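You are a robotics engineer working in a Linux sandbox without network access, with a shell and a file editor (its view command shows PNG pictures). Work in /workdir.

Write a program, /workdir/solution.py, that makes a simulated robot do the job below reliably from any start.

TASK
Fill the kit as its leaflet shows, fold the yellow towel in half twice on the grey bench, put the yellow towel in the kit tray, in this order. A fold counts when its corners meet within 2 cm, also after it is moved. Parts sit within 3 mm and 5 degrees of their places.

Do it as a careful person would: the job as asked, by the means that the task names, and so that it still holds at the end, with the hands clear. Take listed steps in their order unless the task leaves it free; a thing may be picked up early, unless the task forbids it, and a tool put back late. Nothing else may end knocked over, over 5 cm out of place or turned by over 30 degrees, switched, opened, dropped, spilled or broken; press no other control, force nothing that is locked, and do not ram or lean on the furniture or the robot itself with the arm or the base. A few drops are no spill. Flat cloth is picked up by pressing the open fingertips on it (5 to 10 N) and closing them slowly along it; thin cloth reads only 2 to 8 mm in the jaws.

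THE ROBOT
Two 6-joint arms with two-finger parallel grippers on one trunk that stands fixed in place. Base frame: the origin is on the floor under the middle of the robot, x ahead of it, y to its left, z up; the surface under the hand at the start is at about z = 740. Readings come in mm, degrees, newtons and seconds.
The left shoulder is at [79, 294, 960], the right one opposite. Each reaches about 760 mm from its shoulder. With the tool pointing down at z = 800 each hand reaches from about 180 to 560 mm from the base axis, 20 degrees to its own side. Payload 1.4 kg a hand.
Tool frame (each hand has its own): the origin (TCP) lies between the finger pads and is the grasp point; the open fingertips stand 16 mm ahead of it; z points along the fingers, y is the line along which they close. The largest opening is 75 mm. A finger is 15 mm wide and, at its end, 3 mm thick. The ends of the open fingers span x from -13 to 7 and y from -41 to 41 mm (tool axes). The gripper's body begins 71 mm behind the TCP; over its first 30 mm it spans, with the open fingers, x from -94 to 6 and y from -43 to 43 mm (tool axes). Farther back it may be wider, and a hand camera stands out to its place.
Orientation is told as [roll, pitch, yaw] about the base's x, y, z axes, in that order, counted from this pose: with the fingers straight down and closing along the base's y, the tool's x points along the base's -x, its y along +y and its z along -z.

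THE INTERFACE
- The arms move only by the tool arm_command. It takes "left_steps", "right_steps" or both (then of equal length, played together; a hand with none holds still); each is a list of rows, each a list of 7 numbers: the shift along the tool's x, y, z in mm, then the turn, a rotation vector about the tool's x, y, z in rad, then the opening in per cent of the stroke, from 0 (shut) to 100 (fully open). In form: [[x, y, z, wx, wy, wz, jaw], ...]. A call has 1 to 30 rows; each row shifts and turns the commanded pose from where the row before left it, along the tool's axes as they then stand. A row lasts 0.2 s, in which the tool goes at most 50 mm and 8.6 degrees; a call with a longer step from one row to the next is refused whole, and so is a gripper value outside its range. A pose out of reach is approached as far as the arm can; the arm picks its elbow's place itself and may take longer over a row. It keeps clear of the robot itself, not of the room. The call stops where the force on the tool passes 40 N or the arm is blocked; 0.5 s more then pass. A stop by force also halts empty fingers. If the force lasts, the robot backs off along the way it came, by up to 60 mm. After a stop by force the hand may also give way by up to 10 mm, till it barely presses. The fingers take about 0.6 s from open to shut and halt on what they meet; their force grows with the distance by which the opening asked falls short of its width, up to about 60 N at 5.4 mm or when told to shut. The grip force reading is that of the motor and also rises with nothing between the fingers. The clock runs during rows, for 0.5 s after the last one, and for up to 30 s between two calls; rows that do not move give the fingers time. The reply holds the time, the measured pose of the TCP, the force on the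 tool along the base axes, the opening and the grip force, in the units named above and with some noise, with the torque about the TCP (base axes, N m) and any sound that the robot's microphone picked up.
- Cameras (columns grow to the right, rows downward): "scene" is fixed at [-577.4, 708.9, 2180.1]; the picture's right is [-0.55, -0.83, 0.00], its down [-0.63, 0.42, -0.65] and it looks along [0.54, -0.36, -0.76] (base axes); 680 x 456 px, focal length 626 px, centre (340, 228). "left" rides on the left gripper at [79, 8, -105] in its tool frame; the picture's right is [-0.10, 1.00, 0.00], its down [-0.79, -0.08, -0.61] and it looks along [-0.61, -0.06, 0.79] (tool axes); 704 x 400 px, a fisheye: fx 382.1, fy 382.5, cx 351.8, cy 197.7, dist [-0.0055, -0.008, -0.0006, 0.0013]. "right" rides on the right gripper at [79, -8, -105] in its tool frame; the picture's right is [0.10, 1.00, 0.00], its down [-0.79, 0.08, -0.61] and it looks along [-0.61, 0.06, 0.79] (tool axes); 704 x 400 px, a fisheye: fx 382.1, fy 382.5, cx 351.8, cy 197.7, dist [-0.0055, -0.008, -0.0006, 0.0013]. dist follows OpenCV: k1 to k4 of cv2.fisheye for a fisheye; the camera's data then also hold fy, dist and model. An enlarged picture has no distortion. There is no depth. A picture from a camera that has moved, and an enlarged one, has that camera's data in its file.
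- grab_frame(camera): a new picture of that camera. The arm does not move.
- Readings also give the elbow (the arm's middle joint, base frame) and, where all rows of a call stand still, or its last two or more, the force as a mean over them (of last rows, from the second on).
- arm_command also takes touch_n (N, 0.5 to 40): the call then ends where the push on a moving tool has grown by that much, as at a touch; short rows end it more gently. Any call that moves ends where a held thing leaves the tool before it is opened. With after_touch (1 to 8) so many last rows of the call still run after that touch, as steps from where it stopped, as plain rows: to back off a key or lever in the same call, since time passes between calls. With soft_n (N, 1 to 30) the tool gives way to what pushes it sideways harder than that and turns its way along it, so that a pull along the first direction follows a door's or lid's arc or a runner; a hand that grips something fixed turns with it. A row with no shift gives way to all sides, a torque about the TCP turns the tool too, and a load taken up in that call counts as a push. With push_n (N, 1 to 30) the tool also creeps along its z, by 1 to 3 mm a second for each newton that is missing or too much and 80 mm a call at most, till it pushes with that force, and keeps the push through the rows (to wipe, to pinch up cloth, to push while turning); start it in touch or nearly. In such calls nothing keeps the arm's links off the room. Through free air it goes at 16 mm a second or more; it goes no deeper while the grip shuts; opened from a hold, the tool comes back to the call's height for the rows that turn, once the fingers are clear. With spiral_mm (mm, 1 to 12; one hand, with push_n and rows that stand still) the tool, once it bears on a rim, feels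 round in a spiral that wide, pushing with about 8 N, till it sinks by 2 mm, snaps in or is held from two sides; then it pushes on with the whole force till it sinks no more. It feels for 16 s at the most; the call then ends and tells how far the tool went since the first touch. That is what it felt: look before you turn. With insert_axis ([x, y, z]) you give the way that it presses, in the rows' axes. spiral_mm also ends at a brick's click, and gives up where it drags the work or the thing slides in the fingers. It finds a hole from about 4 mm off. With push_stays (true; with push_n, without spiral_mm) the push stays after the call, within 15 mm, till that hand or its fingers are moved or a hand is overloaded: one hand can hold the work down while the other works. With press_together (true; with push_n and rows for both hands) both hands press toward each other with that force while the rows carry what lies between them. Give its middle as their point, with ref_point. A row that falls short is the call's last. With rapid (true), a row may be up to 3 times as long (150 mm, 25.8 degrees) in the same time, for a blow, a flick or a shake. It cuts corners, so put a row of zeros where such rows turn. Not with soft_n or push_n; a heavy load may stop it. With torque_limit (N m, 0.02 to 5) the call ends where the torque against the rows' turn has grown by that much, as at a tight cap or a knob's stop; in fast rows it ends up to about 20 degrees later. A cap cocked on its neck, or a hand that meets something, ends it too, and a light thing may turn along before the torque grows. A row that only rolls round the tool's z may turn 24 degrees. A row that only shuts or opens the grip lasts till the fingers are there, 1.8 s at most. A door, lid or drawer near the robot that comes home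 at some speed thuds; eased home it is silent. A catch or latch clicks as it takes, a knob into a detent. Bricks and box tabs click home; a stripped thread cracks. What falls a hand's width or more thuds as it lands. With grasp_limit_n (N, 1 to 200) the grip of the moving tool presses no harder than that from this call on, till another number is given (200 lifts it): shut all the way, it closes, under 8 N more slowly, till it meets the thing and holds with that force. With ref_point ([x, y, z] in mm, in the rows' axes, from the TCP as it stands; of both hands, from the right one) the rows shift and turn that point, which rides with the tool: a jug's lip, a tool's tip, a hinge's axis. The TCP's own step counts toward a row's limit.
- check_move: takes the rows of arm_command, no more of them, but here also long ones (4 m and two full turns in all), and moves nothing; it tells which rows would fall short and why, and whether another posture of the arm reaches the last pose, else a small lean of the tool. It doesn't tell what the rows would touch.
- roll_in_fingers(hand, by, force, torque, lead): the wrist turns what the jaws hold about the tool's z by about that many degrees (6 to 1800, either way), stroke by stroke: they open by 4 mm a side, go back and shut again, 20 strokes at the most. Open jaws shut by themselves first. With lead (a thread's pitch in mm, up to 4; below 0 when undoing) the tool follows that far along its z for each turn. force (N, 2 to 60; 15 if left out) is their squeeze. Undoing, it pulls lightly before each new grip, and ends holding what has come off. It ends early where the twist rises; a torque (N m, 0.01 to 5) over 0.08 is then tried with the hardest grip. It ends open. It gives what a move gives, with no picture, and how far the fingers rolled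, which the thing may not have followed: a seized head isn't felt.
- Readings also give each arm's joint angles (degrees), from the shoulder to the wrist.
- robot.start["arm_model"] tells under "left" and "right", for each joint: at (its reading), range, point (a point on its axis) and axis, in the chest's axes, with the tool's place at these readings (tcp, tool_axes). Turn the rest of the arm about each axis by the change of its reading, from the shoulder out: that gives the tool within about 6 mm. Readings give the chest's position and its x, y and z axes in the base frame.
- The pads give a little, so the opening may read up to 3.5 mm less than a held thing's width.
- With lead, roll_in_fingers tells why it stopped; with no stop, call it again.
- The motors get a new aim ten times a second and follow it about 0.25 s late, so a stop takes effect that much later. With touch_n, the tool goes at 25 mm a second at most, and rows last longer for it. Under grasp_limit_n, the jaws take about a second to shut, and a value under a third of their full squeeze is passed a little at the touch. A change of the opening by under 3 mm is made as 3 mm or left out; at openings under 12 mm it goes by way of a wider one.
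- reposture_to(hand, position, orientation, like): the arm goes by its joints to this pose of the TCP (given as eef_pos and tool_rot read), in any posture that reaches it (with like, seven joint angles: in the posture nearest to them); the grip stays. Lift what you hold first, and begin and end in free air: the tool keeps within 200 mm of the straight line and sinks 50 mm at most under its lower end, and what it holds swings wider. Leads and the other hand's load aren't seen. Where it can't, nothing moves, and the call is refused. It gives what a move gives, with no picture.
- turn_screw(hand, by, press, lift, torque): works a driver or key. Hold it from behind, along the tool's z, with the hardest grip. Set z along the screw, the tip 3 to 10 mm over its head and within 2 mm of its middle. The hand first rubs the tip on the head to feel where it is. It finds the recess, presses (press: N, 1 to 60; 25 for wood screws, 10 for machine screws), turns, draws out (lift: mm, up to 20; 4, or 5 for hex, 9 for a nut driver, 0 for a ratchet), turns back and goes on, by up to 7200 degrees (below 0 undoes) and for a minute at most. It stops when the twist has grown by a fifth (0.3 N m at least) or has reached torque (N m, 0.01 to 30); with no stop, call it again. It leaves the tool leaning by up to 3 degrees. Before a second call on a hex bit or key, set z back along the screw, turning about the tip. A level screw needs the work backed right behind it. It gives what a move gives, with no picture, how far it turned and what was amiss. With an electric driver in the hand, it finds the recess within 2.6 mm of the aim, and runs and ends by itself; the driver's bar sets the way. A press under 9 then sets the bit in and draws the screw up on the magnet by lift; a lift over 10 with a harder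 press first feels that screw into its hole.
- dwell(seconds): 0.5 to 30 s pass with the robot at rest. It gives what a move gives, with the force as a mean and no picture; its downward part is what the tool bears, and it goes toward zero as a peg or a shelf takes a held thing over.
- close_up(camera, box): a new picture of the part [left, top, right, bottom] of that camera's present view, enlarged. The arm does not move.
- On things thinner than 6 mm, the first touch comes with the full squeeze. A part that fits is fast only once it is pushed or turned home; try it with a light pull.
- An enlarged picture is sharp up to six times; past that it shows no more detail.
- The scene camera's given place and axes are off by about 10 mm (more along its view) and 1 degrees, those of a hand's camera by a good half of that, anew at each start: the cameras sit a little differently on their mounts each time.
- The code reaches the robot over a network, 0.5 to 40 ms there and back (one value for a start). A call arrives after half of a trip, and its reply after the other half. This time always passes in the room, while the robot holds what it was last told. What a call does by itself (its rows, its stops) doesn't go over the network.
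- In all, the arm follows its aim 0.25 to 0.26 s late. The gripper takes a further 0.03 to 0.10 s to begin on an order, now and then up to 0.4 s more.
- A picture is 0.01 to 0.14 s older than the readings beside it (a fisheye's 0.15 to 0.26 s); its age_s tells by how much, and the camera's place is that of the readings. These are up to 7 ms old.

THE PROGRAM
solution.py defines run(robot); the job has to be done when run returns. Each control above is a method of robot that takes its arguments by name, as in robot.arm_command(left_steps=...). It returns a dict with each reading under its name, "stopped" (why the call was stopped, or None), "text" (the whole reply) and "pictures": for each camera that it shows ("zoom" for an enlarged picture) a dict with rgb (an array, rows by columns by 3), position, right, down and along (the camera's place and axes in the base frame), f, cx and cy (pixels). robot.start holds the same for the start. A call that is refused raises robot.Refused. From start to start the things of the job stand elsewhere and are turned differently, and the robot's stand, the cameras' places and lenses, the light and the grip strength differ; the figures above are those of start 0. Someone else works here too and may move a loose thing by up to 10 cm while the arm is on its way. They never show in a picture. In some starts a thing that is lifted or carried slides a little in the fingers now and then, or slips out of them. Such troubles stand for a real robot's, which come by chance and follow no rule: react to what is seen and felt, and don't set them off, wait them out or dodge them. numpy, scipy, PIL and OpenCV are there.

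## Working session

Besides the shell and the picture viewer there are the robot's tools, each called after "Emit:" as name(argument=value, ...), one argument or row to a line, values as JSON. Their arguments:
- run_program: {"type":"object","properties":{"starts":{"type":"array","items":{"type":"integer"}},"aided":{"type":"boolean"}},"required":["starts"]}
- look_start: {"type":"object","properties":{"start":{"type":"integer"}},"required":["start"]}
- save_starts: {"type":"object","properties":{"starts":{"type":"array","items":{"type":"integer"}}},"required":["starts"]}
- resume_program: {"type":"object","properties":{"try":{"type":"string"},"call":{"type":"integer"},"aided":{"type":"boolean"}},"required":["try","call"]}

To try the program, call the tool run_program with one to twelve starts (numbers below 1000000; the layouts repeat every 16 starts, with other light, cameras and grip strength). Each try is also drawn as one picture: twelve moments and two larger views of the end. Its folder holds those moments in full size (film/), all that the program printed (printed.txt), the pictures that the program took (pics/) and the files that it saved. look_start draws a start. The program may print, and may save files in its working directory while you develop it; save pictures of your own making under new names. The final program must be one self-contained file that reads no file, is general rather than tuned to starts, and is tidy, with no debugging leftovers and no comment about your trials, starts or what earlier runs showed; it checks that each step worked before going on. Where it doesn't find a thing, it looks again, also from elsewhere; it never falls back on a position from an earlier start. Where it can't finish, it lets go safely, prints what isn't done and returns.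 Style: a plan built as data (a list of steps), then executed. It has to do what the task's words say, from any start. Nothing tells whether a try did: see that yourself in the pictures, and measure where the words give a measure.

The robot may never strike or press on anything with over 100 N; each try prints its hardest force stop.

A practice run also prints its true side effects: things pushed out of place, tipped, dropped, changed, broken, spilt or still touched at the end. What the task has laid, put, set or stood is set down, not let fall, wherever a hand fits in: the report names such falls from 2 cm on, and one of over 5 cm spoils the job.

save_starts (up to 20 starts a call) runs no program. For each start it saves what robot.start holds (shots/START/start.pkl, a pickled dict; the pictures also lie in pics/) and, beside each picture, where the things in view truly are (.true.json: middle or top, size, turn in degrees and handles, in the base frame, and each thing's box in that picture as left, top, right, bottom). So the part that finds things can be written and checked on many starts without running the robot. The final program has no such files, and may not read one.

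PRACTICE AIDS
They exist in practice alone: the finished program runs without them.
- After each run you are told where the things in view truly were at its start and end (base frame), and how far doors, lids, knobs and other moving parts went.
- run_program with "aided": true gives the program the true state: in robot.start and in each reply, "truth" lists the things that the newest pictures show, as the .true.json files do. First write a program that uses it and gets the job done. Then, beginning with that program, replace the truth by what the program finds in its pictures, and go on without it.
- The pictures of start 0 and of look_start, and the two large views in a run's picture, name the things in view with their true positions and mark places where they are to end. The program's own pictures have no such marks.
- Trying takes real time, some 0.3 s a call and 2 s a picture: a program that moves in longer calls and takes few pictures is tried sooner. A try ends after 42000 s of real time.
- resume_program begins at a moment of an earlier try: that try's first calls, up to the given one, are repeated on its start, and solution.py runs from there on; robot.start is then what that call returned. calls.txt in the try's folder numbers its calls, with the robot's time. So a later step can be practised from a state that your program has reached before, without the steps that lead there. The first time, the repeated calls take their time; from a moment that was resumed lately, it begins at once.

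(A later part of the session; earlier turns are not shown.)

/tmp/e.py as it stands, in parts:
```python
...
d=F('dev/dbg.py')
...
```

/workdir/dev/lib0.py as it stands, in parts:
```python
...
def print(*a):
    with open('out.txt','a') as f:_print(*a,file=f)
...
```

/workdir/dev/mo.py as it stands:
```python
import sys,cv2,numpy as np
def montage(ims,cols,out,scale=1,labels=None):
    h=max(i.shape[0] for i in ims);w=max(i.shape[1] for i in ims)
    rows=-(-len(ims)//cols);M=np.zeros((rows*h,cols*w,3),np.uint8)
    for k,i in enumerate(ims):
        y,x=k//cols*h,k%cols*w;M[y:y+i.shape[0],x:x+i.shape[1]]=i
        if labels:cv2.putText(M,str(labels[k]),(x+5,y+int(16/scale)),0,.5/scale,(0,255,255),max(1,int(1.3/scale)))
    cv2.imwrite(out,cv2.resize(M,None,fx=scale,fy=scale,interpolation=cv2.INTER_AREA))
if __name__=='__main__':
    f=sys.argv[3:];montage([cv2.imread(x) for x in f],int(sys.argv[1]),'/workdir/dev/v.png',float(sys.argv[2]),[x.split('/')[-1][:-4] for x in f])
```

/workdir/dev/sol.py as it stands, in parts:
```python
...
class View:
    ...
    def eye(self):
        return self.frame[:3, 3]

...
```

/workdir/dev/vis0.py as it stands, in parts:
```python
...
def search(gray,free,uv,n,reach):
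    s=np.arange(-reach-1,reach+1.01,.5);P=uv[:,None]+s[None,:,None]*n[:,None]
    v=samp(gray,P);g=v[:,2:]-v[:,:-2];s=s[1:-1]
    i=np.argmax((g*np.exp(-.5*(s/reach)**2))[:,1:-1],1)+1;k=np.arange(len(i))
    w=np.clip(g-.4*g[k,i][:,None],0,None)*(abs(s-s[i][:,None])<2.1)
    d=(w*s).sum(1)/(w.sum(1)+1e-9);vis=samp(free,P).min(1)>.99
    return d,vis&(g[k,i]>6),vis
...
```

View /workdir/dev/v.png

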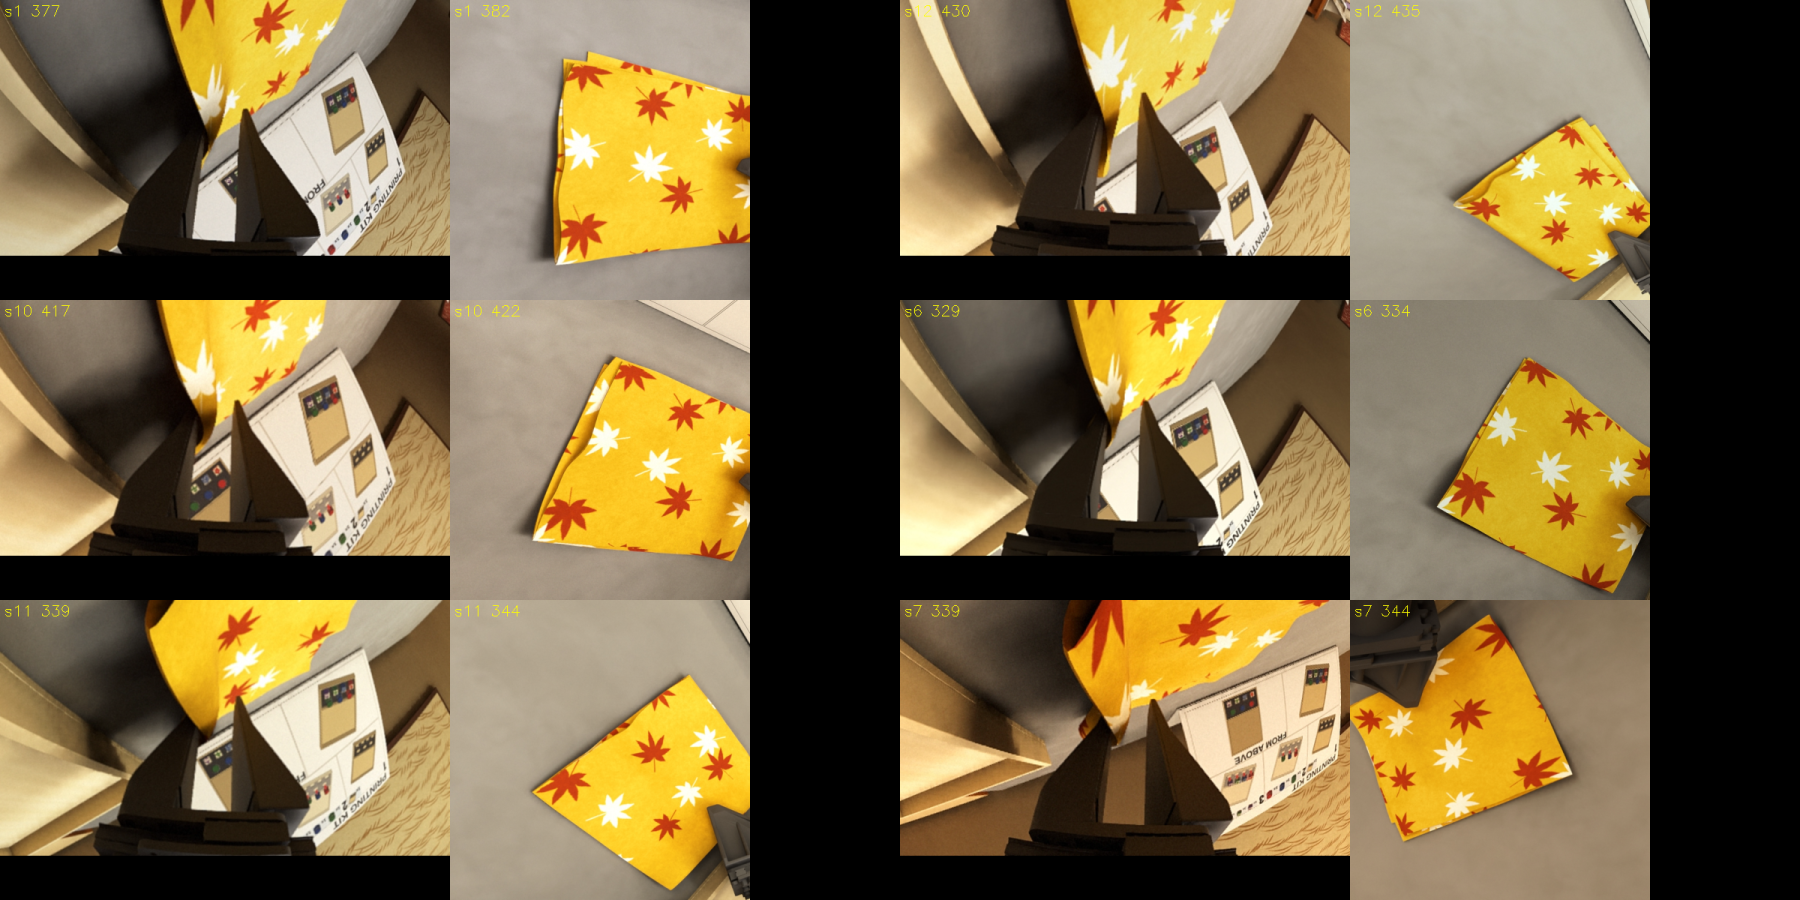

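```bash
cd /workdir; grep -l rapid -r src_* dev/*.py 2>/dev/null | head; ls runs | cut -c1-3 | uniq -c | awk '$1>5{printf "%s ",$2}'; echo; python3 sm.py '^158' | cut -c1-420; ls runs/158_start4; grep -l rapid runs/*/calls.txt | head
```

```text
092 119 131 132 133 134 136 137 138 146 147 149 154 158 
158_start0 .25 T .44 H226 .6 H303 .5 H221 .56 H300 .53 H215 .41 H270 .51 <<344:towel does not lie open yet>> t1815
158_start1 .28 T .57 H223 .68 x H199 .76 H240 .76 H229 .82 S305x318/14 S310x333/8 F1@344(157x336/5 e5,5) F2@381(88x162/7 e18) TRAY@402(170x160/6 e16) t2015
158_start10 .29 T .65 H212 .82 S273x319/26 S312x332/23 S299x331/37 S296x323/24 <<306:the towel does not lie flat>> .9 H255 .82 S289x325/18 S313x332/8 F1@385(157x338/5 e3,5) F2@421(98x156/5 e17) TRAY@442(170x158/7 e13) t1697
158_start11 .28 T .53 H292 .69 H227 .83 S327x312/18 S334x315/6 F1@308(169x315/3 e4,14) F2@343(125x168/3 e36) TRAY@364(158x167/6 e13) t1430
158_start12 .26 T .47 H309 .66 x H256 .77 S278x322/33 S296x330/39 S291x321/34 S298x329/30 <<303:the towel does not lie flat>> .91 x H258 .77 S255x322/50 S295x333/29 S303x332/13 F1@399(156x332/12 e4,15) F2@434(87x160/5 e32) TRAY@455(169x159/4 e26) t1943
158_start13 <<174:every stamp went into its pocket>> <<252:every stamp went into its pocket>> <<317:every stamp went into its pocket>> t594
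158_start14 .24 T .46 H185 .8 H241 .9 H249 .86 S316x337/6 F1@318(158x336/5 e4,13) <<342:fingers did not catch both layers>> .4 H256 .84 x H247 .72 H216 .73 t1993
158_start15 .25 T .5 H171 .65 H209 .62 H207 .66 H134 R .57 H199 .63 H248 .75 <<394:towel does not lie open yet>> t1743
158_start3 <<113:that is left can be reached>> .27 T .35 H288 .4 H236 .77 H259 .82 H248 .75 S263x318/24 S289x327/12 S304x332/12 F1@455(153x329/8 e16,75) <<479:fingers did not catch both layers>> t1707
158_start4 .28 T .48 H228 .73 x H250 .82 S302x327/11 <<265:the towel does not lie flat>> .94 H244 .9 H263 .82 S309x333/8 <<331:the towel does not lie flat>> .97 H249 .91 H267 .83 t1751
158_start6 .25 T .43 H276 .42 H212 .81 S293x331/31 S307x333/5 F1@297(156x336/3 e5,6) F2@333(99x156/5 e46) TRAY@354(171x157/5 e14) t1486
158_start7 .24 T .45 H325 .53 H215 .75 S299x327/15 S309x331/6 F1@308(157x334/3 e2,5) F2@343(78x158/3 e26) TRAY@365(168x159/5 e17) t1571
calls.txt
cp15.pkl
cp158.pkl
cp161.pkl
cp173.pkl
cp198.pkl
cp224.pkl
cp254.pkl
cp266.pkl
cp296.pkl
cp318.pkl
cp332.pkl
cp362.pkl
cp383.pkl
cp5.pkl
cp77.pkl
cp9.pkl
film
film.png
out.txt
pics
printed.txt
solution.py
views.pkl
```

```bash
cd /workdir/dev; python3 w5.py '^158_start(4|15|0)$' 5 0.85 0,10
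```

```text
(no output)
```

View /workdir/dev/v.png

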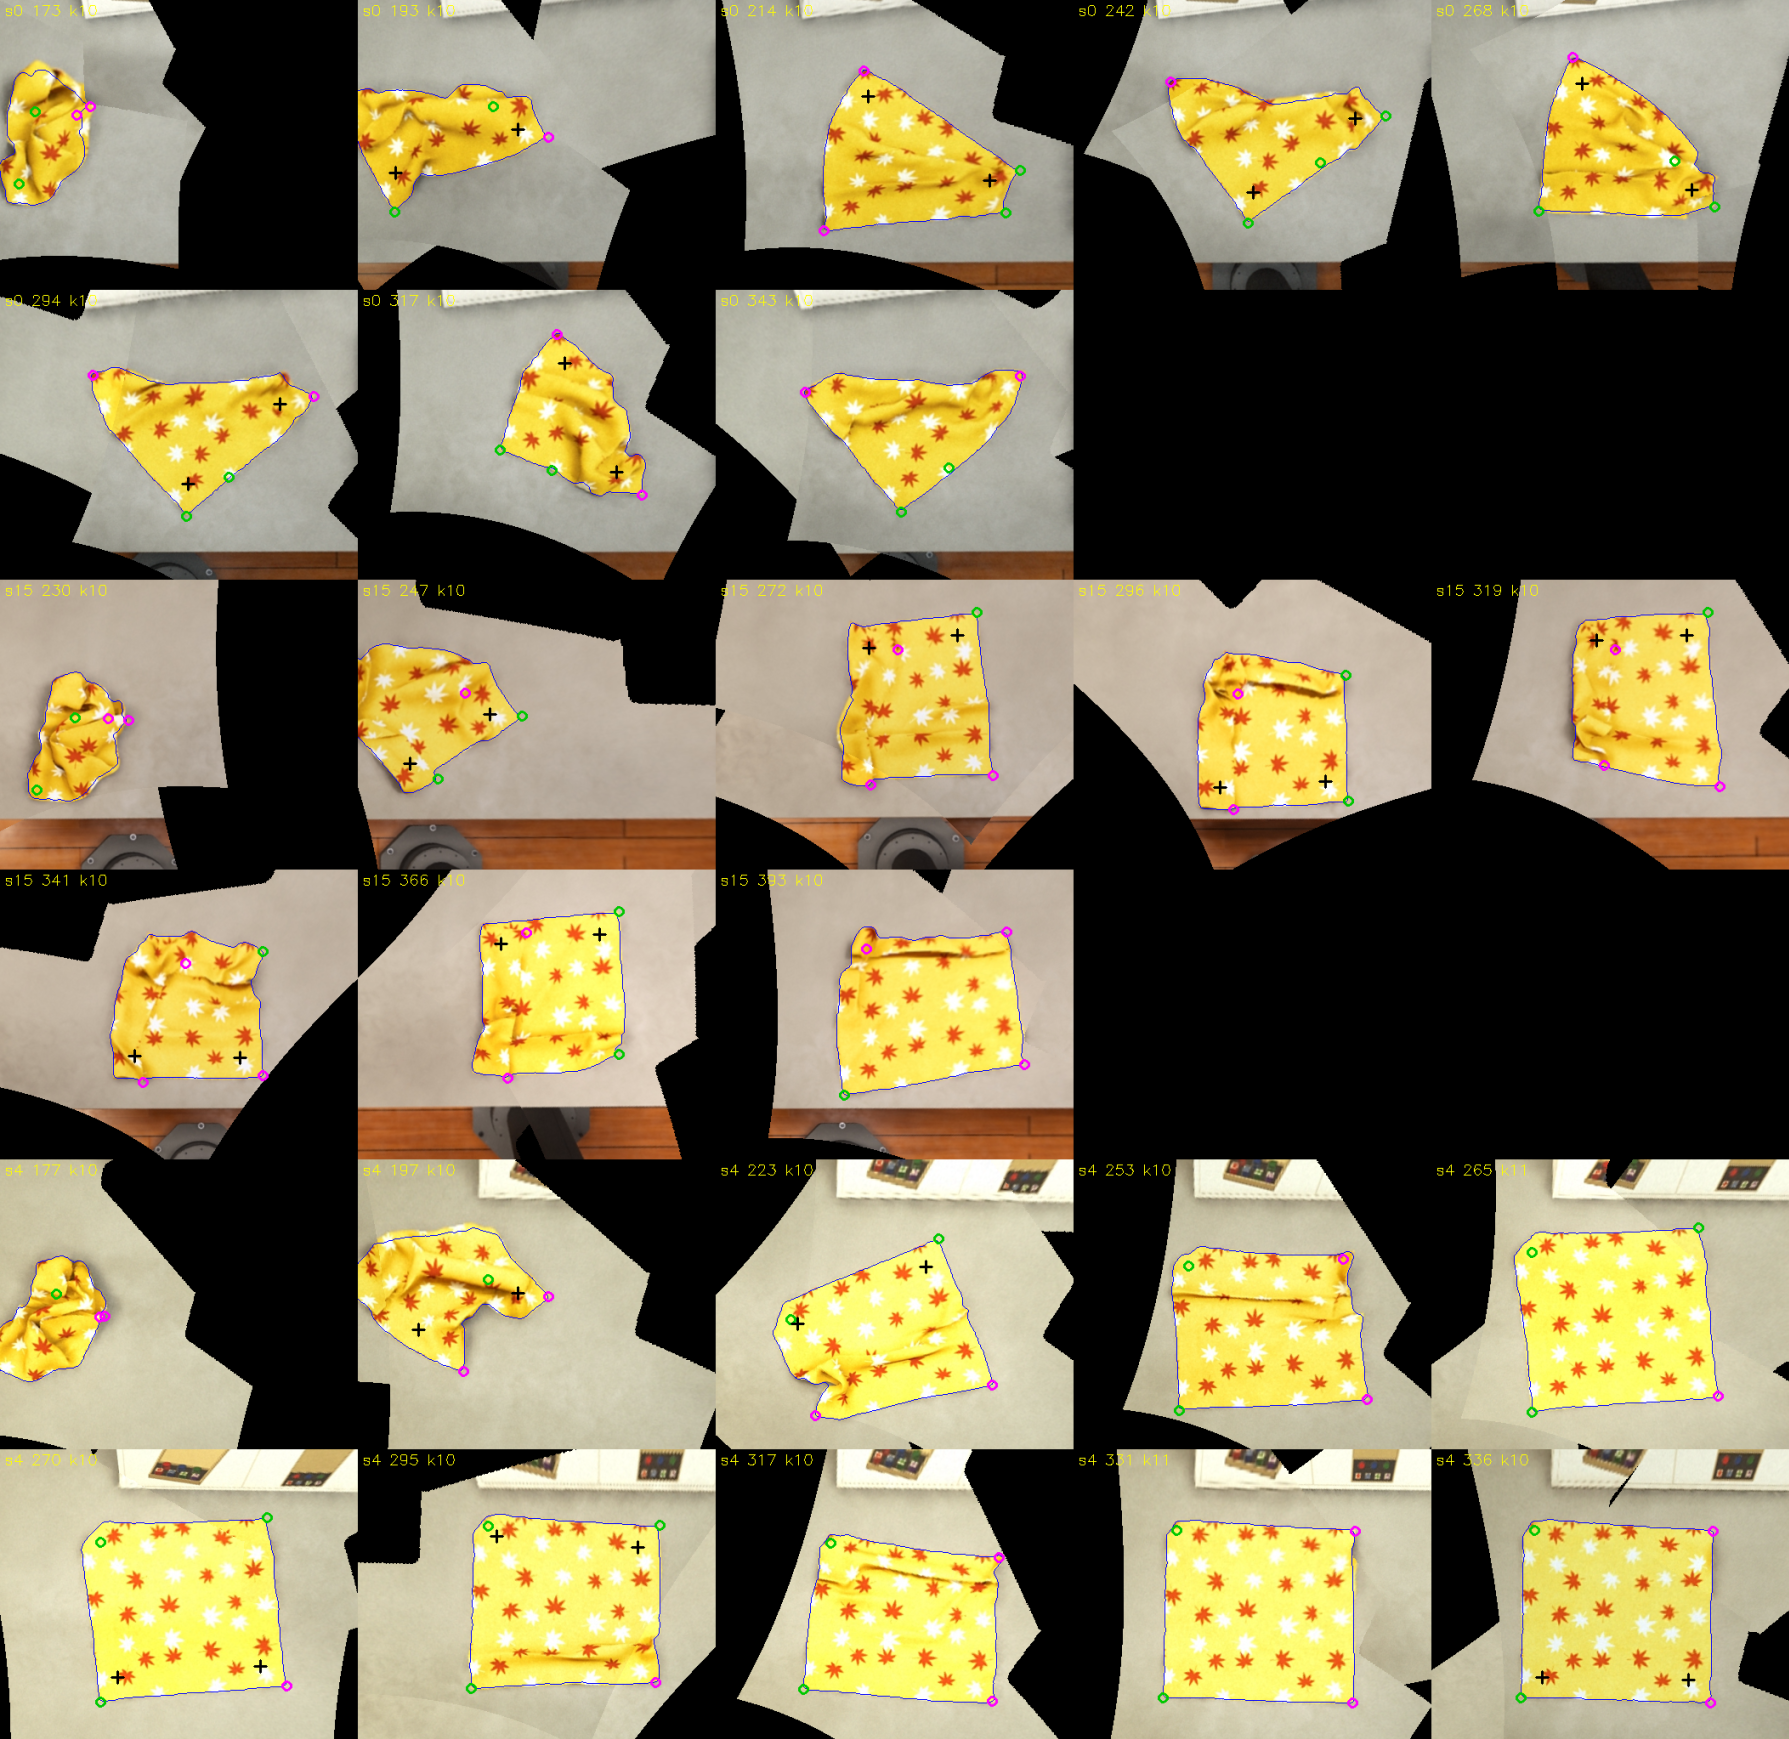

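```bash
cd /workdir; cat > dev/w6.py <<'E'
import sys,os,re
for r in sorted(os.listdir('/workdir/runs')):
    if not re.search(sys.argv[1],r):continue
    o=[];k=3
    for l in open(f'/workdir/runs/{r}/out.txt'):
        w=l.split()
        if 'CP next' in l:k=int(w[3])
        elif k in(10,12):
            if w[1]=='pinch':o.append(('F:' if k==12 else '')+'/'.join(re.findall(r'\d+\.\d',l)))
            elif w[1]=='wad':o.append('w'+'/'.join(w[2:]))
            elif w[1]=='taut':o.append('H%d'%float(w[3]))
            elif w[1]=='shape':o.append('='+w[2][1:]+' |')
    print(r[:3],r[9:],' '.join(o))
E
python3 dev/w6.py '^(158|154)' | cut -c1-330
```

```text
154 0 =.25 | 3.5 =.41 | 2.8/9.6 w2.5 H233 =.34 | 0.0/3.5 14.2 w4.6 H235 =.38 | 2.3/5.0 H198 =.44 | 17.6/2.8 w5.0 H235 =.52 | 2.3/14.2 w5.8 H204 =.44 | 16.1/2.5 w8.0 H223 =.56 | =.56 | 2.8/4.9 H239 =.6 | 2.2/2.8 H240 =.75 |
154 1 =.28 | 6.7 =.48 | 10.8/3.7 w5.3 H245 =.75 | F:2.5/2.5
154 10 =.27 | 2.5 =.57 | 13.1/14.3 w8.7/2.5 H247 =.59 | 4.1/0.0 14.0 w2.3 H186 =.75 | 3.0/14.7 w12.7 H229 =.78 | F:2.5/2.5
154 11 =.26 | 9.6 w2.4 =.45 | 9.6/3.0 w5.1 H256 =.69 | 3.0/3.0 H216 =.86 | 2.7/2.1 H224 =.8 | F:2.4/2.7
154 12 =.26 | 2.6 =.57 | 2.4/2.6 H260 =.71 | 0.9/15.5 w9.2 10.9 w2.4 H239 =.8 | =.93 | 2.4/5.8 H259 =.89 | =.93 | 0.0/2.6 16.2 w12.8 H268 =.8 | 2.2/2.7 H240 =.86 | F:2.4/2.4
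154 13 =.27 | 13.9 w5.9 =.35 | 13.5 w5.0 =.32 | 6.9 =.34 | 3.3/11.2 w3.6 H285 =.43 | 13.2/2.3 w2.6 H196 =.67 | 3.0/2.0 H230 =.74 | =.94 | 8.9/2.0 w2.3 H230 =.84 | F:2.6/2.3
154 14 =.24 | 13.3 w2.7 =.49 | 2.3/13.7 w5.5 H162 =.59 | 2.7/2.7 H251 =.8 | F:2.3/2.3
154 15 =.25 | 9.9 w2.3 =.42 | 2.5/7.9 w2.7 H246 =.45 | 10.3/3.4 w2.9 H247 =.85 | =.96 | 0.0/2.3 12.4 w3.1 H252 =.77 | =.87 | 0.0/5.8 5.6 H264 =.73 | =.85 | 2.5/2.3 H251 =.88 |
154 3 =.27 | 3.0 =.41 | 4.6/2.7 H198 =.7 | 14.3/2.2 w4.1 H218 =.74 | 2.4/2.2 H237 =.89 | =.96 | 2.4/2.4
154 4 =.29 | 3.9 =.48 | 3.1/2.8 H296 =.47 | 13.2/0.0 w3.2 2.7 H201 =.72 | 3.2/2.5 H231 =.81 | F:2.5/2.7
154 6 =.25 | 16.3 w9.7 =.37 | 13.9/2.6 w3.7 H181 =.46 | 2.2/2.6 H251 =.77 | F:2.4/2.6
154 7 =.23 | 3.1 =.45 | 10.7/5.2 w2.3 H247 =.56 | 2.3/17.0 w4.2 H222 =.56 | 0.0/2.9 2.7 H254 =.76 | =.93 | 2.5/4.2 H267 =.84 | F:2.5/2.3
158 0 =.25 | 3.4 =.44 | 2.3/4.6 H226 =.6 | 16.1/3.2 w9.7 H303 =.5 | 2.4/12.4 w3.7 H221 =.56 | 15.1/3.2 w3.6 H300 =.53 | 1.9/14.5 w3.5 H215 =.41 | 9.2/2.9 w4.0 H270 =.51 |
158 1 =.28 | 4.4 =.57 | 2.5/9.4 w2.8 H223 =.68 | 0.0/2.5 8.1 w3.7 H199 =.76 | 2.5/3.0 H240 =.76 | 3.2/3.0 H229 =.82 | F:2.5/2.5
158 10 =.29 | 3.0 =.65 | 2.5/3.0 H212 =.82 | =.9 | 2.5/2.8 H255 =.82 | F:2.5/2.5
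158 11 =.28 | 2.7 =.53 | 4.2/2.4 H292 =.69 | 11.7/4.5 w2.7 H227 =.83 | F:2.4/2.4
158 12 =.26 | 3.1 =.47 | 2.4/2.6 H309 =.66 | 0.0/3.7 13.6 w8.2 H256 =.77 | =.91 | 0.0/2.7 2.7 H258 =.77 | F:2.4/2.6
158 13 
158 14 =.24 | 3.1 =.46 | 12.9/12.9 w2.3/2.7 H185 =.8 | 2.3/2.3 H241 =.9 | 2.7/12.9 w2.3 H249 =.86 | F:2.3/2.3 =.4 | 7.4/2.7 w2.3 H256 =.84 | 0.0/13.7 w2.7 9.0 w2.7 H247 =.72 | 2.3/2.7 H216 =.73 |
158 15 =.25 | 3.2 =.5 | 2.7/3.1 H171 =.65 | 2.2/2.2 H209 =.62 | 2.9/2.9 H207 =.66 | 6.5/3.8 H134 =.57 | 2.7/2.7 H199 =.63 | 2.3/14.9 w13.1 H248 =.75 |
158 3 =.27 | 2.7 =.35 | 3.8/13.8 w8.9 H288 =.4 | 2.4/15.1 w2.4 H236 =.77 | 2.4/2.7 H259 =.82 | 2.4/2.4 H248 =.75 | F:2.4/2.4
158 4 =.28 | 2.8 =.48 | 2.5/2.5 H228 =.73 | 0.0/2.7 2.7 H250 =.82 | =.94 | 2.2/2.7 H244 =.9 | 2.0/11.5 w2.9 H263 =.82 | =.97 | 2.5/2.5 H249 =.91 | 2.0/3.5 H267 =.83 |
158 6 =.25 | 12.8 w2.4 =.43 | 12.8/14.5 w10.3/8.4 H276 =.42 | 2.2/3.5 H212 =.81 | F:2.4/2.4
158 7 =.24 | 14.7 w12.0 =.45 | 2.5/5.5 H325 =.53 | 2.1/12.8 w3.1 H215 =.75 | F:2.3/2.5
```

```bash
cd /workdir; cat > dev/w7.py <<'E'
import sys,os,re,numpy as np
for r in sorted(os.listdir('/workdir/runs')):
    if not re.search(sys.argv[1],r):continue
    k=3;last=None;n=0
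    for l in open(f'/workdir/runs/{r}/out.txt'):
        w=l.split()
        if 'CP next' in l:k=int(w[3])
        elif w[1:2]==['shape']:
            c=re.search(r'(\[\[.*\]\])$',l.strip());e=re.search(r'SPREAD (\d+)',l);m=re.search(r'\] -?\d+ \[(\S+?)\.? (\S+?)\.?\] (\d+) (\[.*?\])?',l)
            if k in(10,11) and c and not e:last=(np.array(eval(c[1])),m.groups(),w[0])
            elif k==13 and c and not e and last:
                c=np.array(eval(c[1]));d=np.linalg.norm(c[:,None]-c,axis=-1)+np.eye(4)*999;p=last[0]
                print('\n',r[:3],r[9:],last[2],'x'.join(last[1][:2])+'/'+last[1][2],last[1][3],sl,'sides',np.linalg.norm((p-np.roll(p,1,0))[:,:2],axis=1).round().astype(int),'z',p[:,2],'F1','x'.join(m.groups()[:2])+'/'+m[3],'e %d,%d'%(d.min(),d.min(1).max()),end='')
            elif k in(16,19) and e:print(' >',e[1],end='')
        elif w[1:2]==['slacks']:sl=[round(float(x)) for x in re.search(r'\[(.*?)\]',l)[1].split()]
E
python3 dev/w7.py '^(149|154|158)' | sed 's/, /,/g'
```

```text
 149 0 308: 310x335/6 [4,4,9,0] [10,0] sides [327 316 331 310] z [ 1  2  1 12] F1 157x336/4 e 3,16 > 41
 149 1 471: 307x331/5 [4,-2,5,4] [10,3] sides [324 310 333 312] z [1 3 1 1] F1 156x337/6 e 3,8 > 41 > 42
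 149 10 473: 315x337/4 [0,3,5,3] [-3,-2] sides [335 312 334 315] z [3 1 1 1] F1 159x338/3 e 3,7 > 50 > 31
 149 11 297: 313x334/6 [-3,2,0,7] [-8,4] sides [337 309 333 315] z [ 1 15  1  1] F1 152x341/11 e 9,19
 149 12 263: 310x331/5 [3,-3,4,7] [6,4] sides [329 309 329 314] z [1 9 1 4] F1 156x335/5 e 3,4 > 22 > 12
 149 13 556: 309x327/9 [3,-2,5,-1] [11,-1] sides [335 310 330 309] z [ 1 11  3  2] F1 157x336/4 e 2,12 > 29 > 27
 149 14 286: 313x335/4 [1,0,4,2] [-1,-4] sides [329 310 332 310] z [ 8 12  3 13] F1 159x339/4 e 6,16 > 43 > 33
 149 15 306: 312x334/6 [2,7,1,6] [0,9] sides [331 307 327 313] z [ 7 19  1  1] F1 158x336/3 e 2,24 > 49
 149 3 531: 308x332/4 [6,-1,1,4] [6,3] sides [331 312 334 308] z [1 8 1 1] F1 154x335/5 e 3,4 > 18 > 20
 149 4 370: 326x312/6 [8,2,-2,0] [8,3] sides [331 317 328 314] z [1 7 1 1] F1 173x317/11 e 16,38
 149 7 363: 304x334/11 [5,5,0,0] [6,7] sides [337 315 332 304] z [1 7 1 1] F1 155x338/3 e 4,4 > 34 > 30
 154 1 255: 313x334/3 [1,-1,3,18] [0,12] sides [333 315 338 317] z [7 1 1 2] F1 155x336/6 e 3,15 > 17 > 13
 154 10 296: 333x314/7 [-1,6,6,6] [0,7] sides [337 308 332 315] z [5 1 2 1] F1 167x317/4 e 4,13 > 58 > 12
 154 11 370: 330x313/5 [0,1,6,5] [4,4] sides [331 315 326 313] z [10  1  1  1] F1 166x324/12 e 19,42
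 154 12 447: 310x333/11 [12,5,2,5] [11,8] sides [314 313 331 290] z [1 1 4 1] F1 156x336/6 e 8,23 > 68
 154 13 448: 323x311/8 [2,-4,4,8] [10,9] sides [314 314 330 311] z [3 5 2 9] F1 165x323/15 e 21,48
 154 14 285: 304x334/6 [1,1,6,4] [8,6] sides [330 300 339 304] z [ 1  3  1 10] F1 157x337/3 e 6,11
 154 4 291: 329x310/7 [1,5,0,3] [2,9] sides [329 311 335 312] z [1 1 1 1] F1 167x316/3 e 2,5 > 31 > 24
 154 6 267: 320x314/5 [-1,-2,-7,3] [-4,5] sides [335 316 332 315] z [1 3 1 1] F1 175x321/9 e 22,38
 154 7 393: 316x330/4 [6,4,7,-2] [9,-2] sides [333 314 333 316] z [3 5 1 1] F1 155x332/5 e 9,41
 158 1 318: 310x333/8 [4,5,4,-1] [7,2] sides [330 312 333 309] z [4 6 1 5] F1 157x336/5 e 5,5 > 18 > 16
 158 10 359: 313x332/8 [2,2,3,4] [2,3] sides [336 304 331 315] z [3 1 1 1] F1 157x338/5 e 3,5 > 17 > 13
 158 11 284: 334x315/6 [-2,8,1,5] [-7,6] sides [333 317 335 312] z [8 3 1 1] F1 169x315/3 e 4,14 > 36 > 13
 158 12 374: 303x332/13 [0,-6,2,9] [6,7] sides [332 307 331 278] z [8 7 1 4] F1 156x332/12 e 4,15 > 32 > 26
 158 14 296: 316x337/6 [3,4,8,4] [3,0] sides [327 311 333 306] z [ 1  6  1 10] F1 158x336/5 e 4,13
 158 3 429: 304x332/12 [0,6,-2,-2] [1,7] sides [330 308 330 312] z [10  2  1  1] F1 153x329/8 e 16,75
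 158 6 272: 307x333/5 [1,7,3,0] [4,7] sides [335 313 332 309] z [5 1 1 1] F1 156x336/3 e 5,6 > 46 > 14
 158 7 285: 309x331/6 [3,0,0,3] [3,2] sides [331 314 335 315] z [2 8 1 1] F1 157x334/3 e 2,5 > 26 > 17
```

```bash
cd /workdir; cat dev/w1.py; cd dev; python3 w1.py '^(154|158)' | cut -c1-200
```

```text
import os,re,sys,numpy as np
g=lambda s:np.array(eval(re.findall(r'\[\[[-\d,\[\]]*\]\]$',s.strip())[0]),float)
rot=lambda a:np.array([[np.cos(a),-np.sin(a)],[np.sin(a),np.cos(a)]])
for r in sorted(os.listdir('../runs')):
    if not re.search(sys.argv[1],r):continue
    L=[re.sub(r'\.([] ,])',r'\1',l).replace(', ',',') for l in open(f'../runs/{r}/out.txt').read().split('\n')]
    for i,l in enumerate(L):
        if ' F1 ' not in l:continue
        try:
            sh=[x for x in L[:i] if ' shape ' in x][-1];m=re.search(r'\[(\S+) (\S+)\] (-?\d+) \[(\S+) (\S+)\]',sh);c=np.array([m[1],m[2]],float);a=np.radians(float(m[3]))
            P0=g(sh);z0=P0[:,2];P0=(P0[:,:2]-c)@rot(a);P1=g(l)
            T=np.array([[float(v) for v in t.split(",")] for t in re.findall(r"\[(-?\d+,-?\d+,-?\d+)\]",l)[:2]])
            Z=g([x for x in L[i:] if 'lifted' in x][0]);e=[x for x in L[i:] if ' shape ' in x][0];E=g(e)[:,:2]@rot(np.radians(float(re.search(r'\] (-?\d+) \[',e)[1])))
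        except Exception as ex:continue
        s=np.sign(np.cos(a));out=[]
        for side in(-1,1):
            f,b=np.argmax(P0@[s,side*s]),np.argmax(P0@[-s,side*s]);t=T[np.argmax(T[:,1]*side*s)]
            out.append('L%3d z%2d,%2d pos%4d pin%4d hang%4d end%4d | sh%4d%4d%4d'%(s*(P0[f,0]-P0[b,0]),z0[f],z0[b],s*(P0[f,0]+P0[b,0]-2*t[0]),s*(P1[f,0]+P1[b,0]-2*t[0]),Z[b,2]-Z[f,2],E[f,0]-E[b,0],s*(P1[f,1]-P1[b,1]),Z[f,1]-Z[b,1],E[f,1]-E[b,1]))
        print(r[:3],'%2s'%r[9:],'%+d'%s,' || '.join(out))
154  1 +1 L315 z 7, 1 pos  10 pin   6 hang  -1 end  13 | sh   4   7   4 || L316 z 2, 1 pos   0 pin  -2 hang  -1 end   0 | sh   0  -4   1
154 10 -1 L332 z 1, 2 pos   0 pin   4 hang   4 end  11 | sh   5   6   6 || L336 z 5, 1 pos   1 pin   2 hang   0 end  -1 | sh   3   3   1
154 11 -1 L326 z 1, 1 pos  20 pin  30 hang  34 end  40 | sh   2  17  13 || L330 z10, 1 pos  -9 pin  -2 hang  -4 end   0 | sh   2  19  19
154 12 -1 L313 z 1, 1 pos  -4 pin  -1 hang   0 end   6 | sh   4   4   5 || L289 z 1, 4 pos -34 pin -22 hang -21 end -17 | sh -17 -12 -15
154 13 +1 L330 z 5, 2 pos  22 pin  32 hang  33 end  43 | sh   9  19  20 || L314 z 3, 9 pos  12 pin   5 hang   1 end  -1 | sh  14  24  21
154 14 -1 L300 z 1, 3 pos  -6 pin   2 hang   1 end   0 | sh   7   5   4 || L304 z10, 1 pos  -2 pin  -4 hang  -3 end  -2 | sh   2  -2  -2
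154  4 +1 L335 z 1, 1 pos   5 pin  -3 hang   0 end   3 | sh  -2   3   4 || L329 z 1, 1 pos  10 pin   6 hang   0 end   0 | sh  -5   0   2
154  6 -1 L332 z 3, 1 pos -21 pin  -7 hang -14 end -18 | sh   5  17  12 || L335 z 1, 1 pos -35 pin -33 hang -36 end -36 | sh  11  13  10
154  7 -1 L313 z 3, 5 pos  18 pin  50 hang  13 end  41 | sh  -1 -64   2 || L315 z 1, 1 pos  -1 pin   2 hang   2 end   3 | sh   3   3   8
158  1 -1 L311 z 4, 6 pos   7 pin   6 hang   5 end   2 | sh   2   1   2 || L308 z 5, 1 pos   0 pin   1 hang   0 end   1 | sh   0  -3   1
158 10 -1 L303 z 3, 1 pos -17 pin   0 hang  -5 end   1 | sh  -2 -16  -5 || L315 z 1, 1 pos   1 pin   3 hang   0 end   1 | sh   3  -3  -3
158 11 -1 L334 z 3, 1 pos   1 pin  -3 hang  -3 end   1 | sh  -3   3   1 || L333 z 8, 1 pos  -8 pin   2 hang  -2 end   0 | sh   2   5   3
158 12 +1 L307 z 8, 7 pos   3 pin  -1 hang  -5 end   0 | sh  -1  -2   1 || L278 z 4, 1 pos  12 pin -17 hang   4 end -13 | sh  -1 -25  -5
158 14 +1 L311 z 1, 6 pos   5 pin   4 hang   1 end   3 | sh  -1   0   3 || L305 z10, 1 pos -10 pin  -6 hang  -3 end   0 | sh  -5  -9  -9
158  3 -1 L308 z10, 2 pos  -5 pin  -2 hang   1 end   0 | sh   3   8  10 || L312 z 1, 1 pos  -6 pin  -5 hang -25 end -30 | sh  -4 -62 -68
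158  6 -1 L312 z 5, 1 pos   6 pin   1 hang  -1 end   1 | sh   0   3   2 || L309 z 1, 1 pos  -6 pin   0 hang   0 end   2 | sh   1   6   5
158  7 -1 L313 z 2, 8 pos   0 pin   2 hang  -1 end   1 | sh   6   0   5 || L315 z 1, 1 pos   6 pin  -4 hang  -4 end   0 | sh   3  -1   0
```

```bash
cd /workdir/dev; python3 w5.py '^158_start(10|12|3)$' 5 0.8 2,12
```

```text
(no output)
```

View /workdir/dev/v.png

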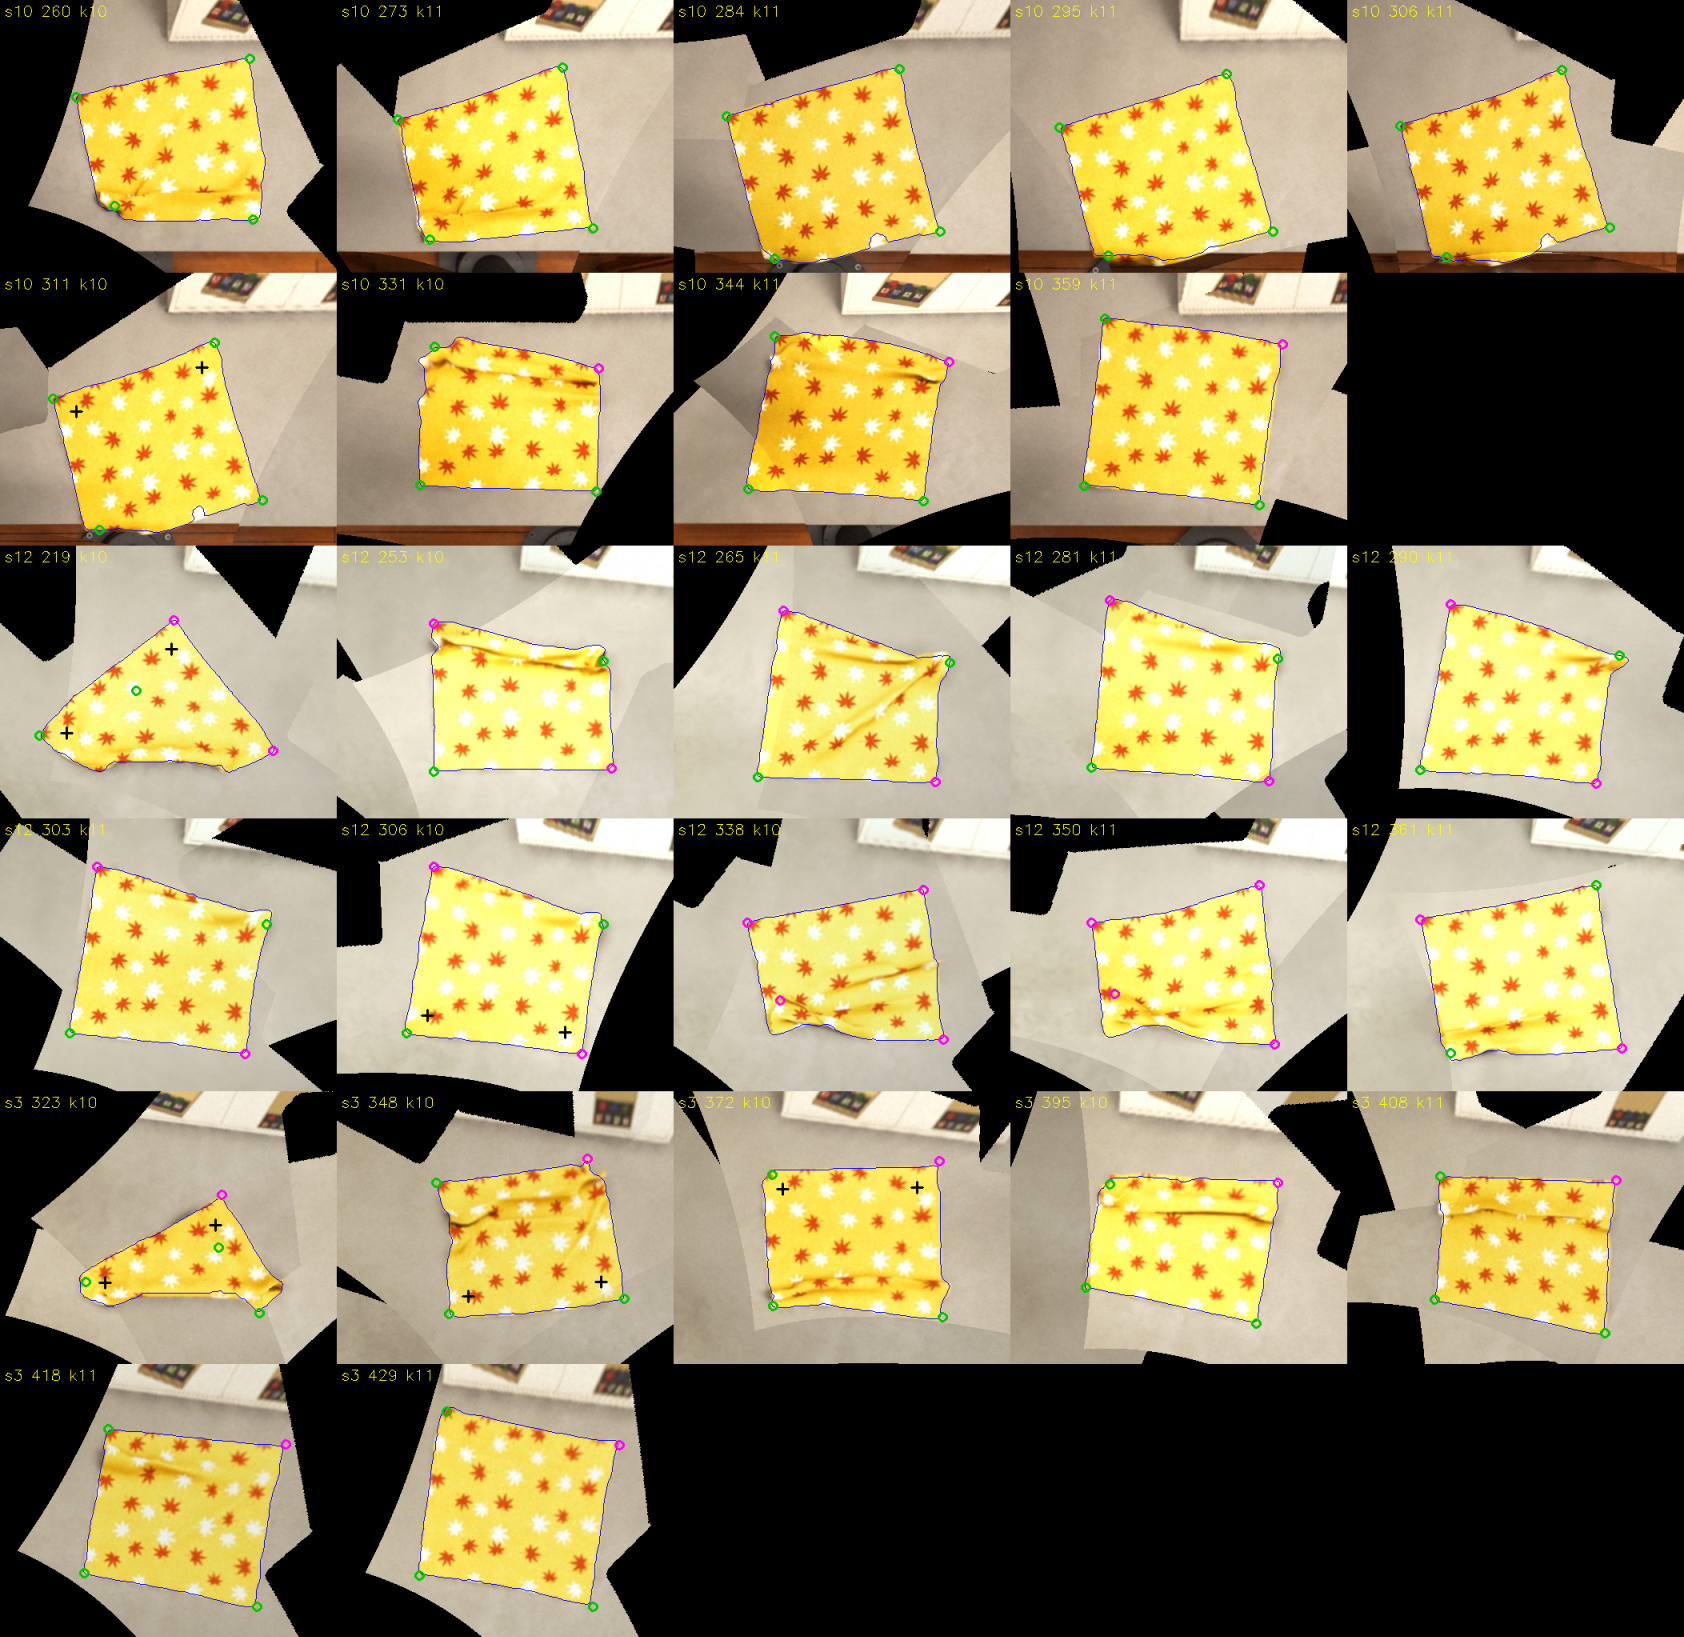

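```bash
cd /workdir; for r in runs/15[48]_*; do grep -B3 -E "pinch.* 0\.[0-9]( |$)" $r/out.txt | grep -v '^--' | sed 's/\.\([] ,]\)/\1/g; s/, /,/g; s/^[0-9]*: //' | tr '\n' ' ' | sed 's/pair/\npair/g' | cut -c1-230; done | grep pair
```

```text
pair [-51 -39 -90 192] 234 190 ['r',65,18,0,'l',-45,0,0] STOP stopped in row 11 right hand: the held thing left the tool; the commanded pose is now the measured one pinch 'r',0.0 'l',3.5 
pair [24 413 -78 248] 194 -32 ['l',23,0,0,'r',-57,0,0] pinch 'l',4.1 'r',0.0 
pair [-91 176 77 8] 238 45 ['l',80,-12,0,'r',-10,0,0] pinch 'l',0.9 'r',15.5 CP next 10 smooth_towel t 785.1 1284 shape 0.93 [63 199] -180 [299 329] 22 [27,7,-4,8] [[204,33,1],[-100,34,1],[-89,357,5],[145,332,1]] 
pair [-50 320 -59 71] 249 -2 ['l',53,0,0,'r',-57,0,0] pinch 'l',0.0 'r',2.6 
pair [-110 232 -77 -17] 251 8 ['l',63,0,0,'r',-47,0,0] STOP stopped in row 12 right hand: the held thing left the tool; the commanded pose is now the measured one pinch 'l',0.0 'r',2.3 CP next 10 smooth_towel t 867.0 1412 shape 0.
pair [98 13 89 268] 255 182 ['r',57,24,0,'l',-53,15,0] pinch 'r',0.0 'l',5.8 
pair [-45 25 90 169] 197 137 ['r',12,27,0,'l',-98,0,0] STOP stopped in row 11 left hand: the held thing left the tool; the commanded pose is now the measured one pinch 'r',13.2 'l',0.0 
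pair [27 257 -96 38] 251 -29 ['l',26,0,0,'r',-64,0,0] pinch 'l',0.0 'r',2.9 
pair [106 -10 79 203] 215 187 ['r',62,18,0,'l',-48,0,0] touch [-3.2 -2 -3] [0.5 -1 -2.7] [1.3,2.9,2.0] press [-0.7 -3.5 -1.8] [0.6 -1.5 -2.1] pinch 'r',0.0 'l',2.5 
pair [115 180 -41 378] 252 218 ['r',93,36,0,'l',-17,0,0] touch [-2.1 0.7 -2] [0.5 -1.2 -3.7] [2.0,1.9,4.8] press [0.3 1.5 -0.5] [0.4 -1.9 -2.9] pinch 'r',0.0 'l',3.7 
pair [-60 332 -93 74] 260 -7 ['l',48,0,0,'r',-62,0,0] touch [3.3 1.9 -3.5] [-4.2 1.6 -2.5] [4.8,3.8,5.2] press [3 2.3 -3.2] [-7.1 1 -1.3] pinch 'l',0.0 'r',2.7 
pair [-107 230 -122 -16] 246 -3 ['l',52,0,0,'r',-58,0,0] touch [-0.4 3.7 -2.1] [0.9 -1.1 -2.3] [1.2,1.6,4.4] press [-2.6 4.7 -1.5] [-0.1 -5 1.4] pinch 'l',0.0 'r',13.7 
```

```bash
cd /workdir/dev; python3 w5.py '^158_start(1|14)$|^154_start(15|3)$' 6 0.7 2,14; grep -n "plan_pinch(work, ends" ../src_c*/i_fold.py | cut -c1-170
```

```text
../src_c15/i_fold.py:93:        tools = plan_pinch(work, ends, [inward - 35, inward + 35], [yaw, yaw], 30)
../src_c16/i_fold.py:93:        tools = plan_pinch(work, ends, [inward - 35, inward + 35], [yaw, yaw], 30)
../src_c17/i_fold.py:93:        tools = plan_pinch(work, ends, [inward - 35, inward + 35], [yaw, yaw], 30)
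../src_c19/i_fold.py:93:        tools = plan_pinch(work, ends, [inward - 35, inward + 35], [yaw, yaw], 30)
../src_c21/i_fold.py:87:        tools = plan_pinch(work, ends, [inward - 35, inward + 35], [yaw, yaw], 30)
../src_c22/i_fold.py:88:        tools = plan_pinch(work, ends, [inward - 35, inward + 35], [yaw, yaw], 30)
```

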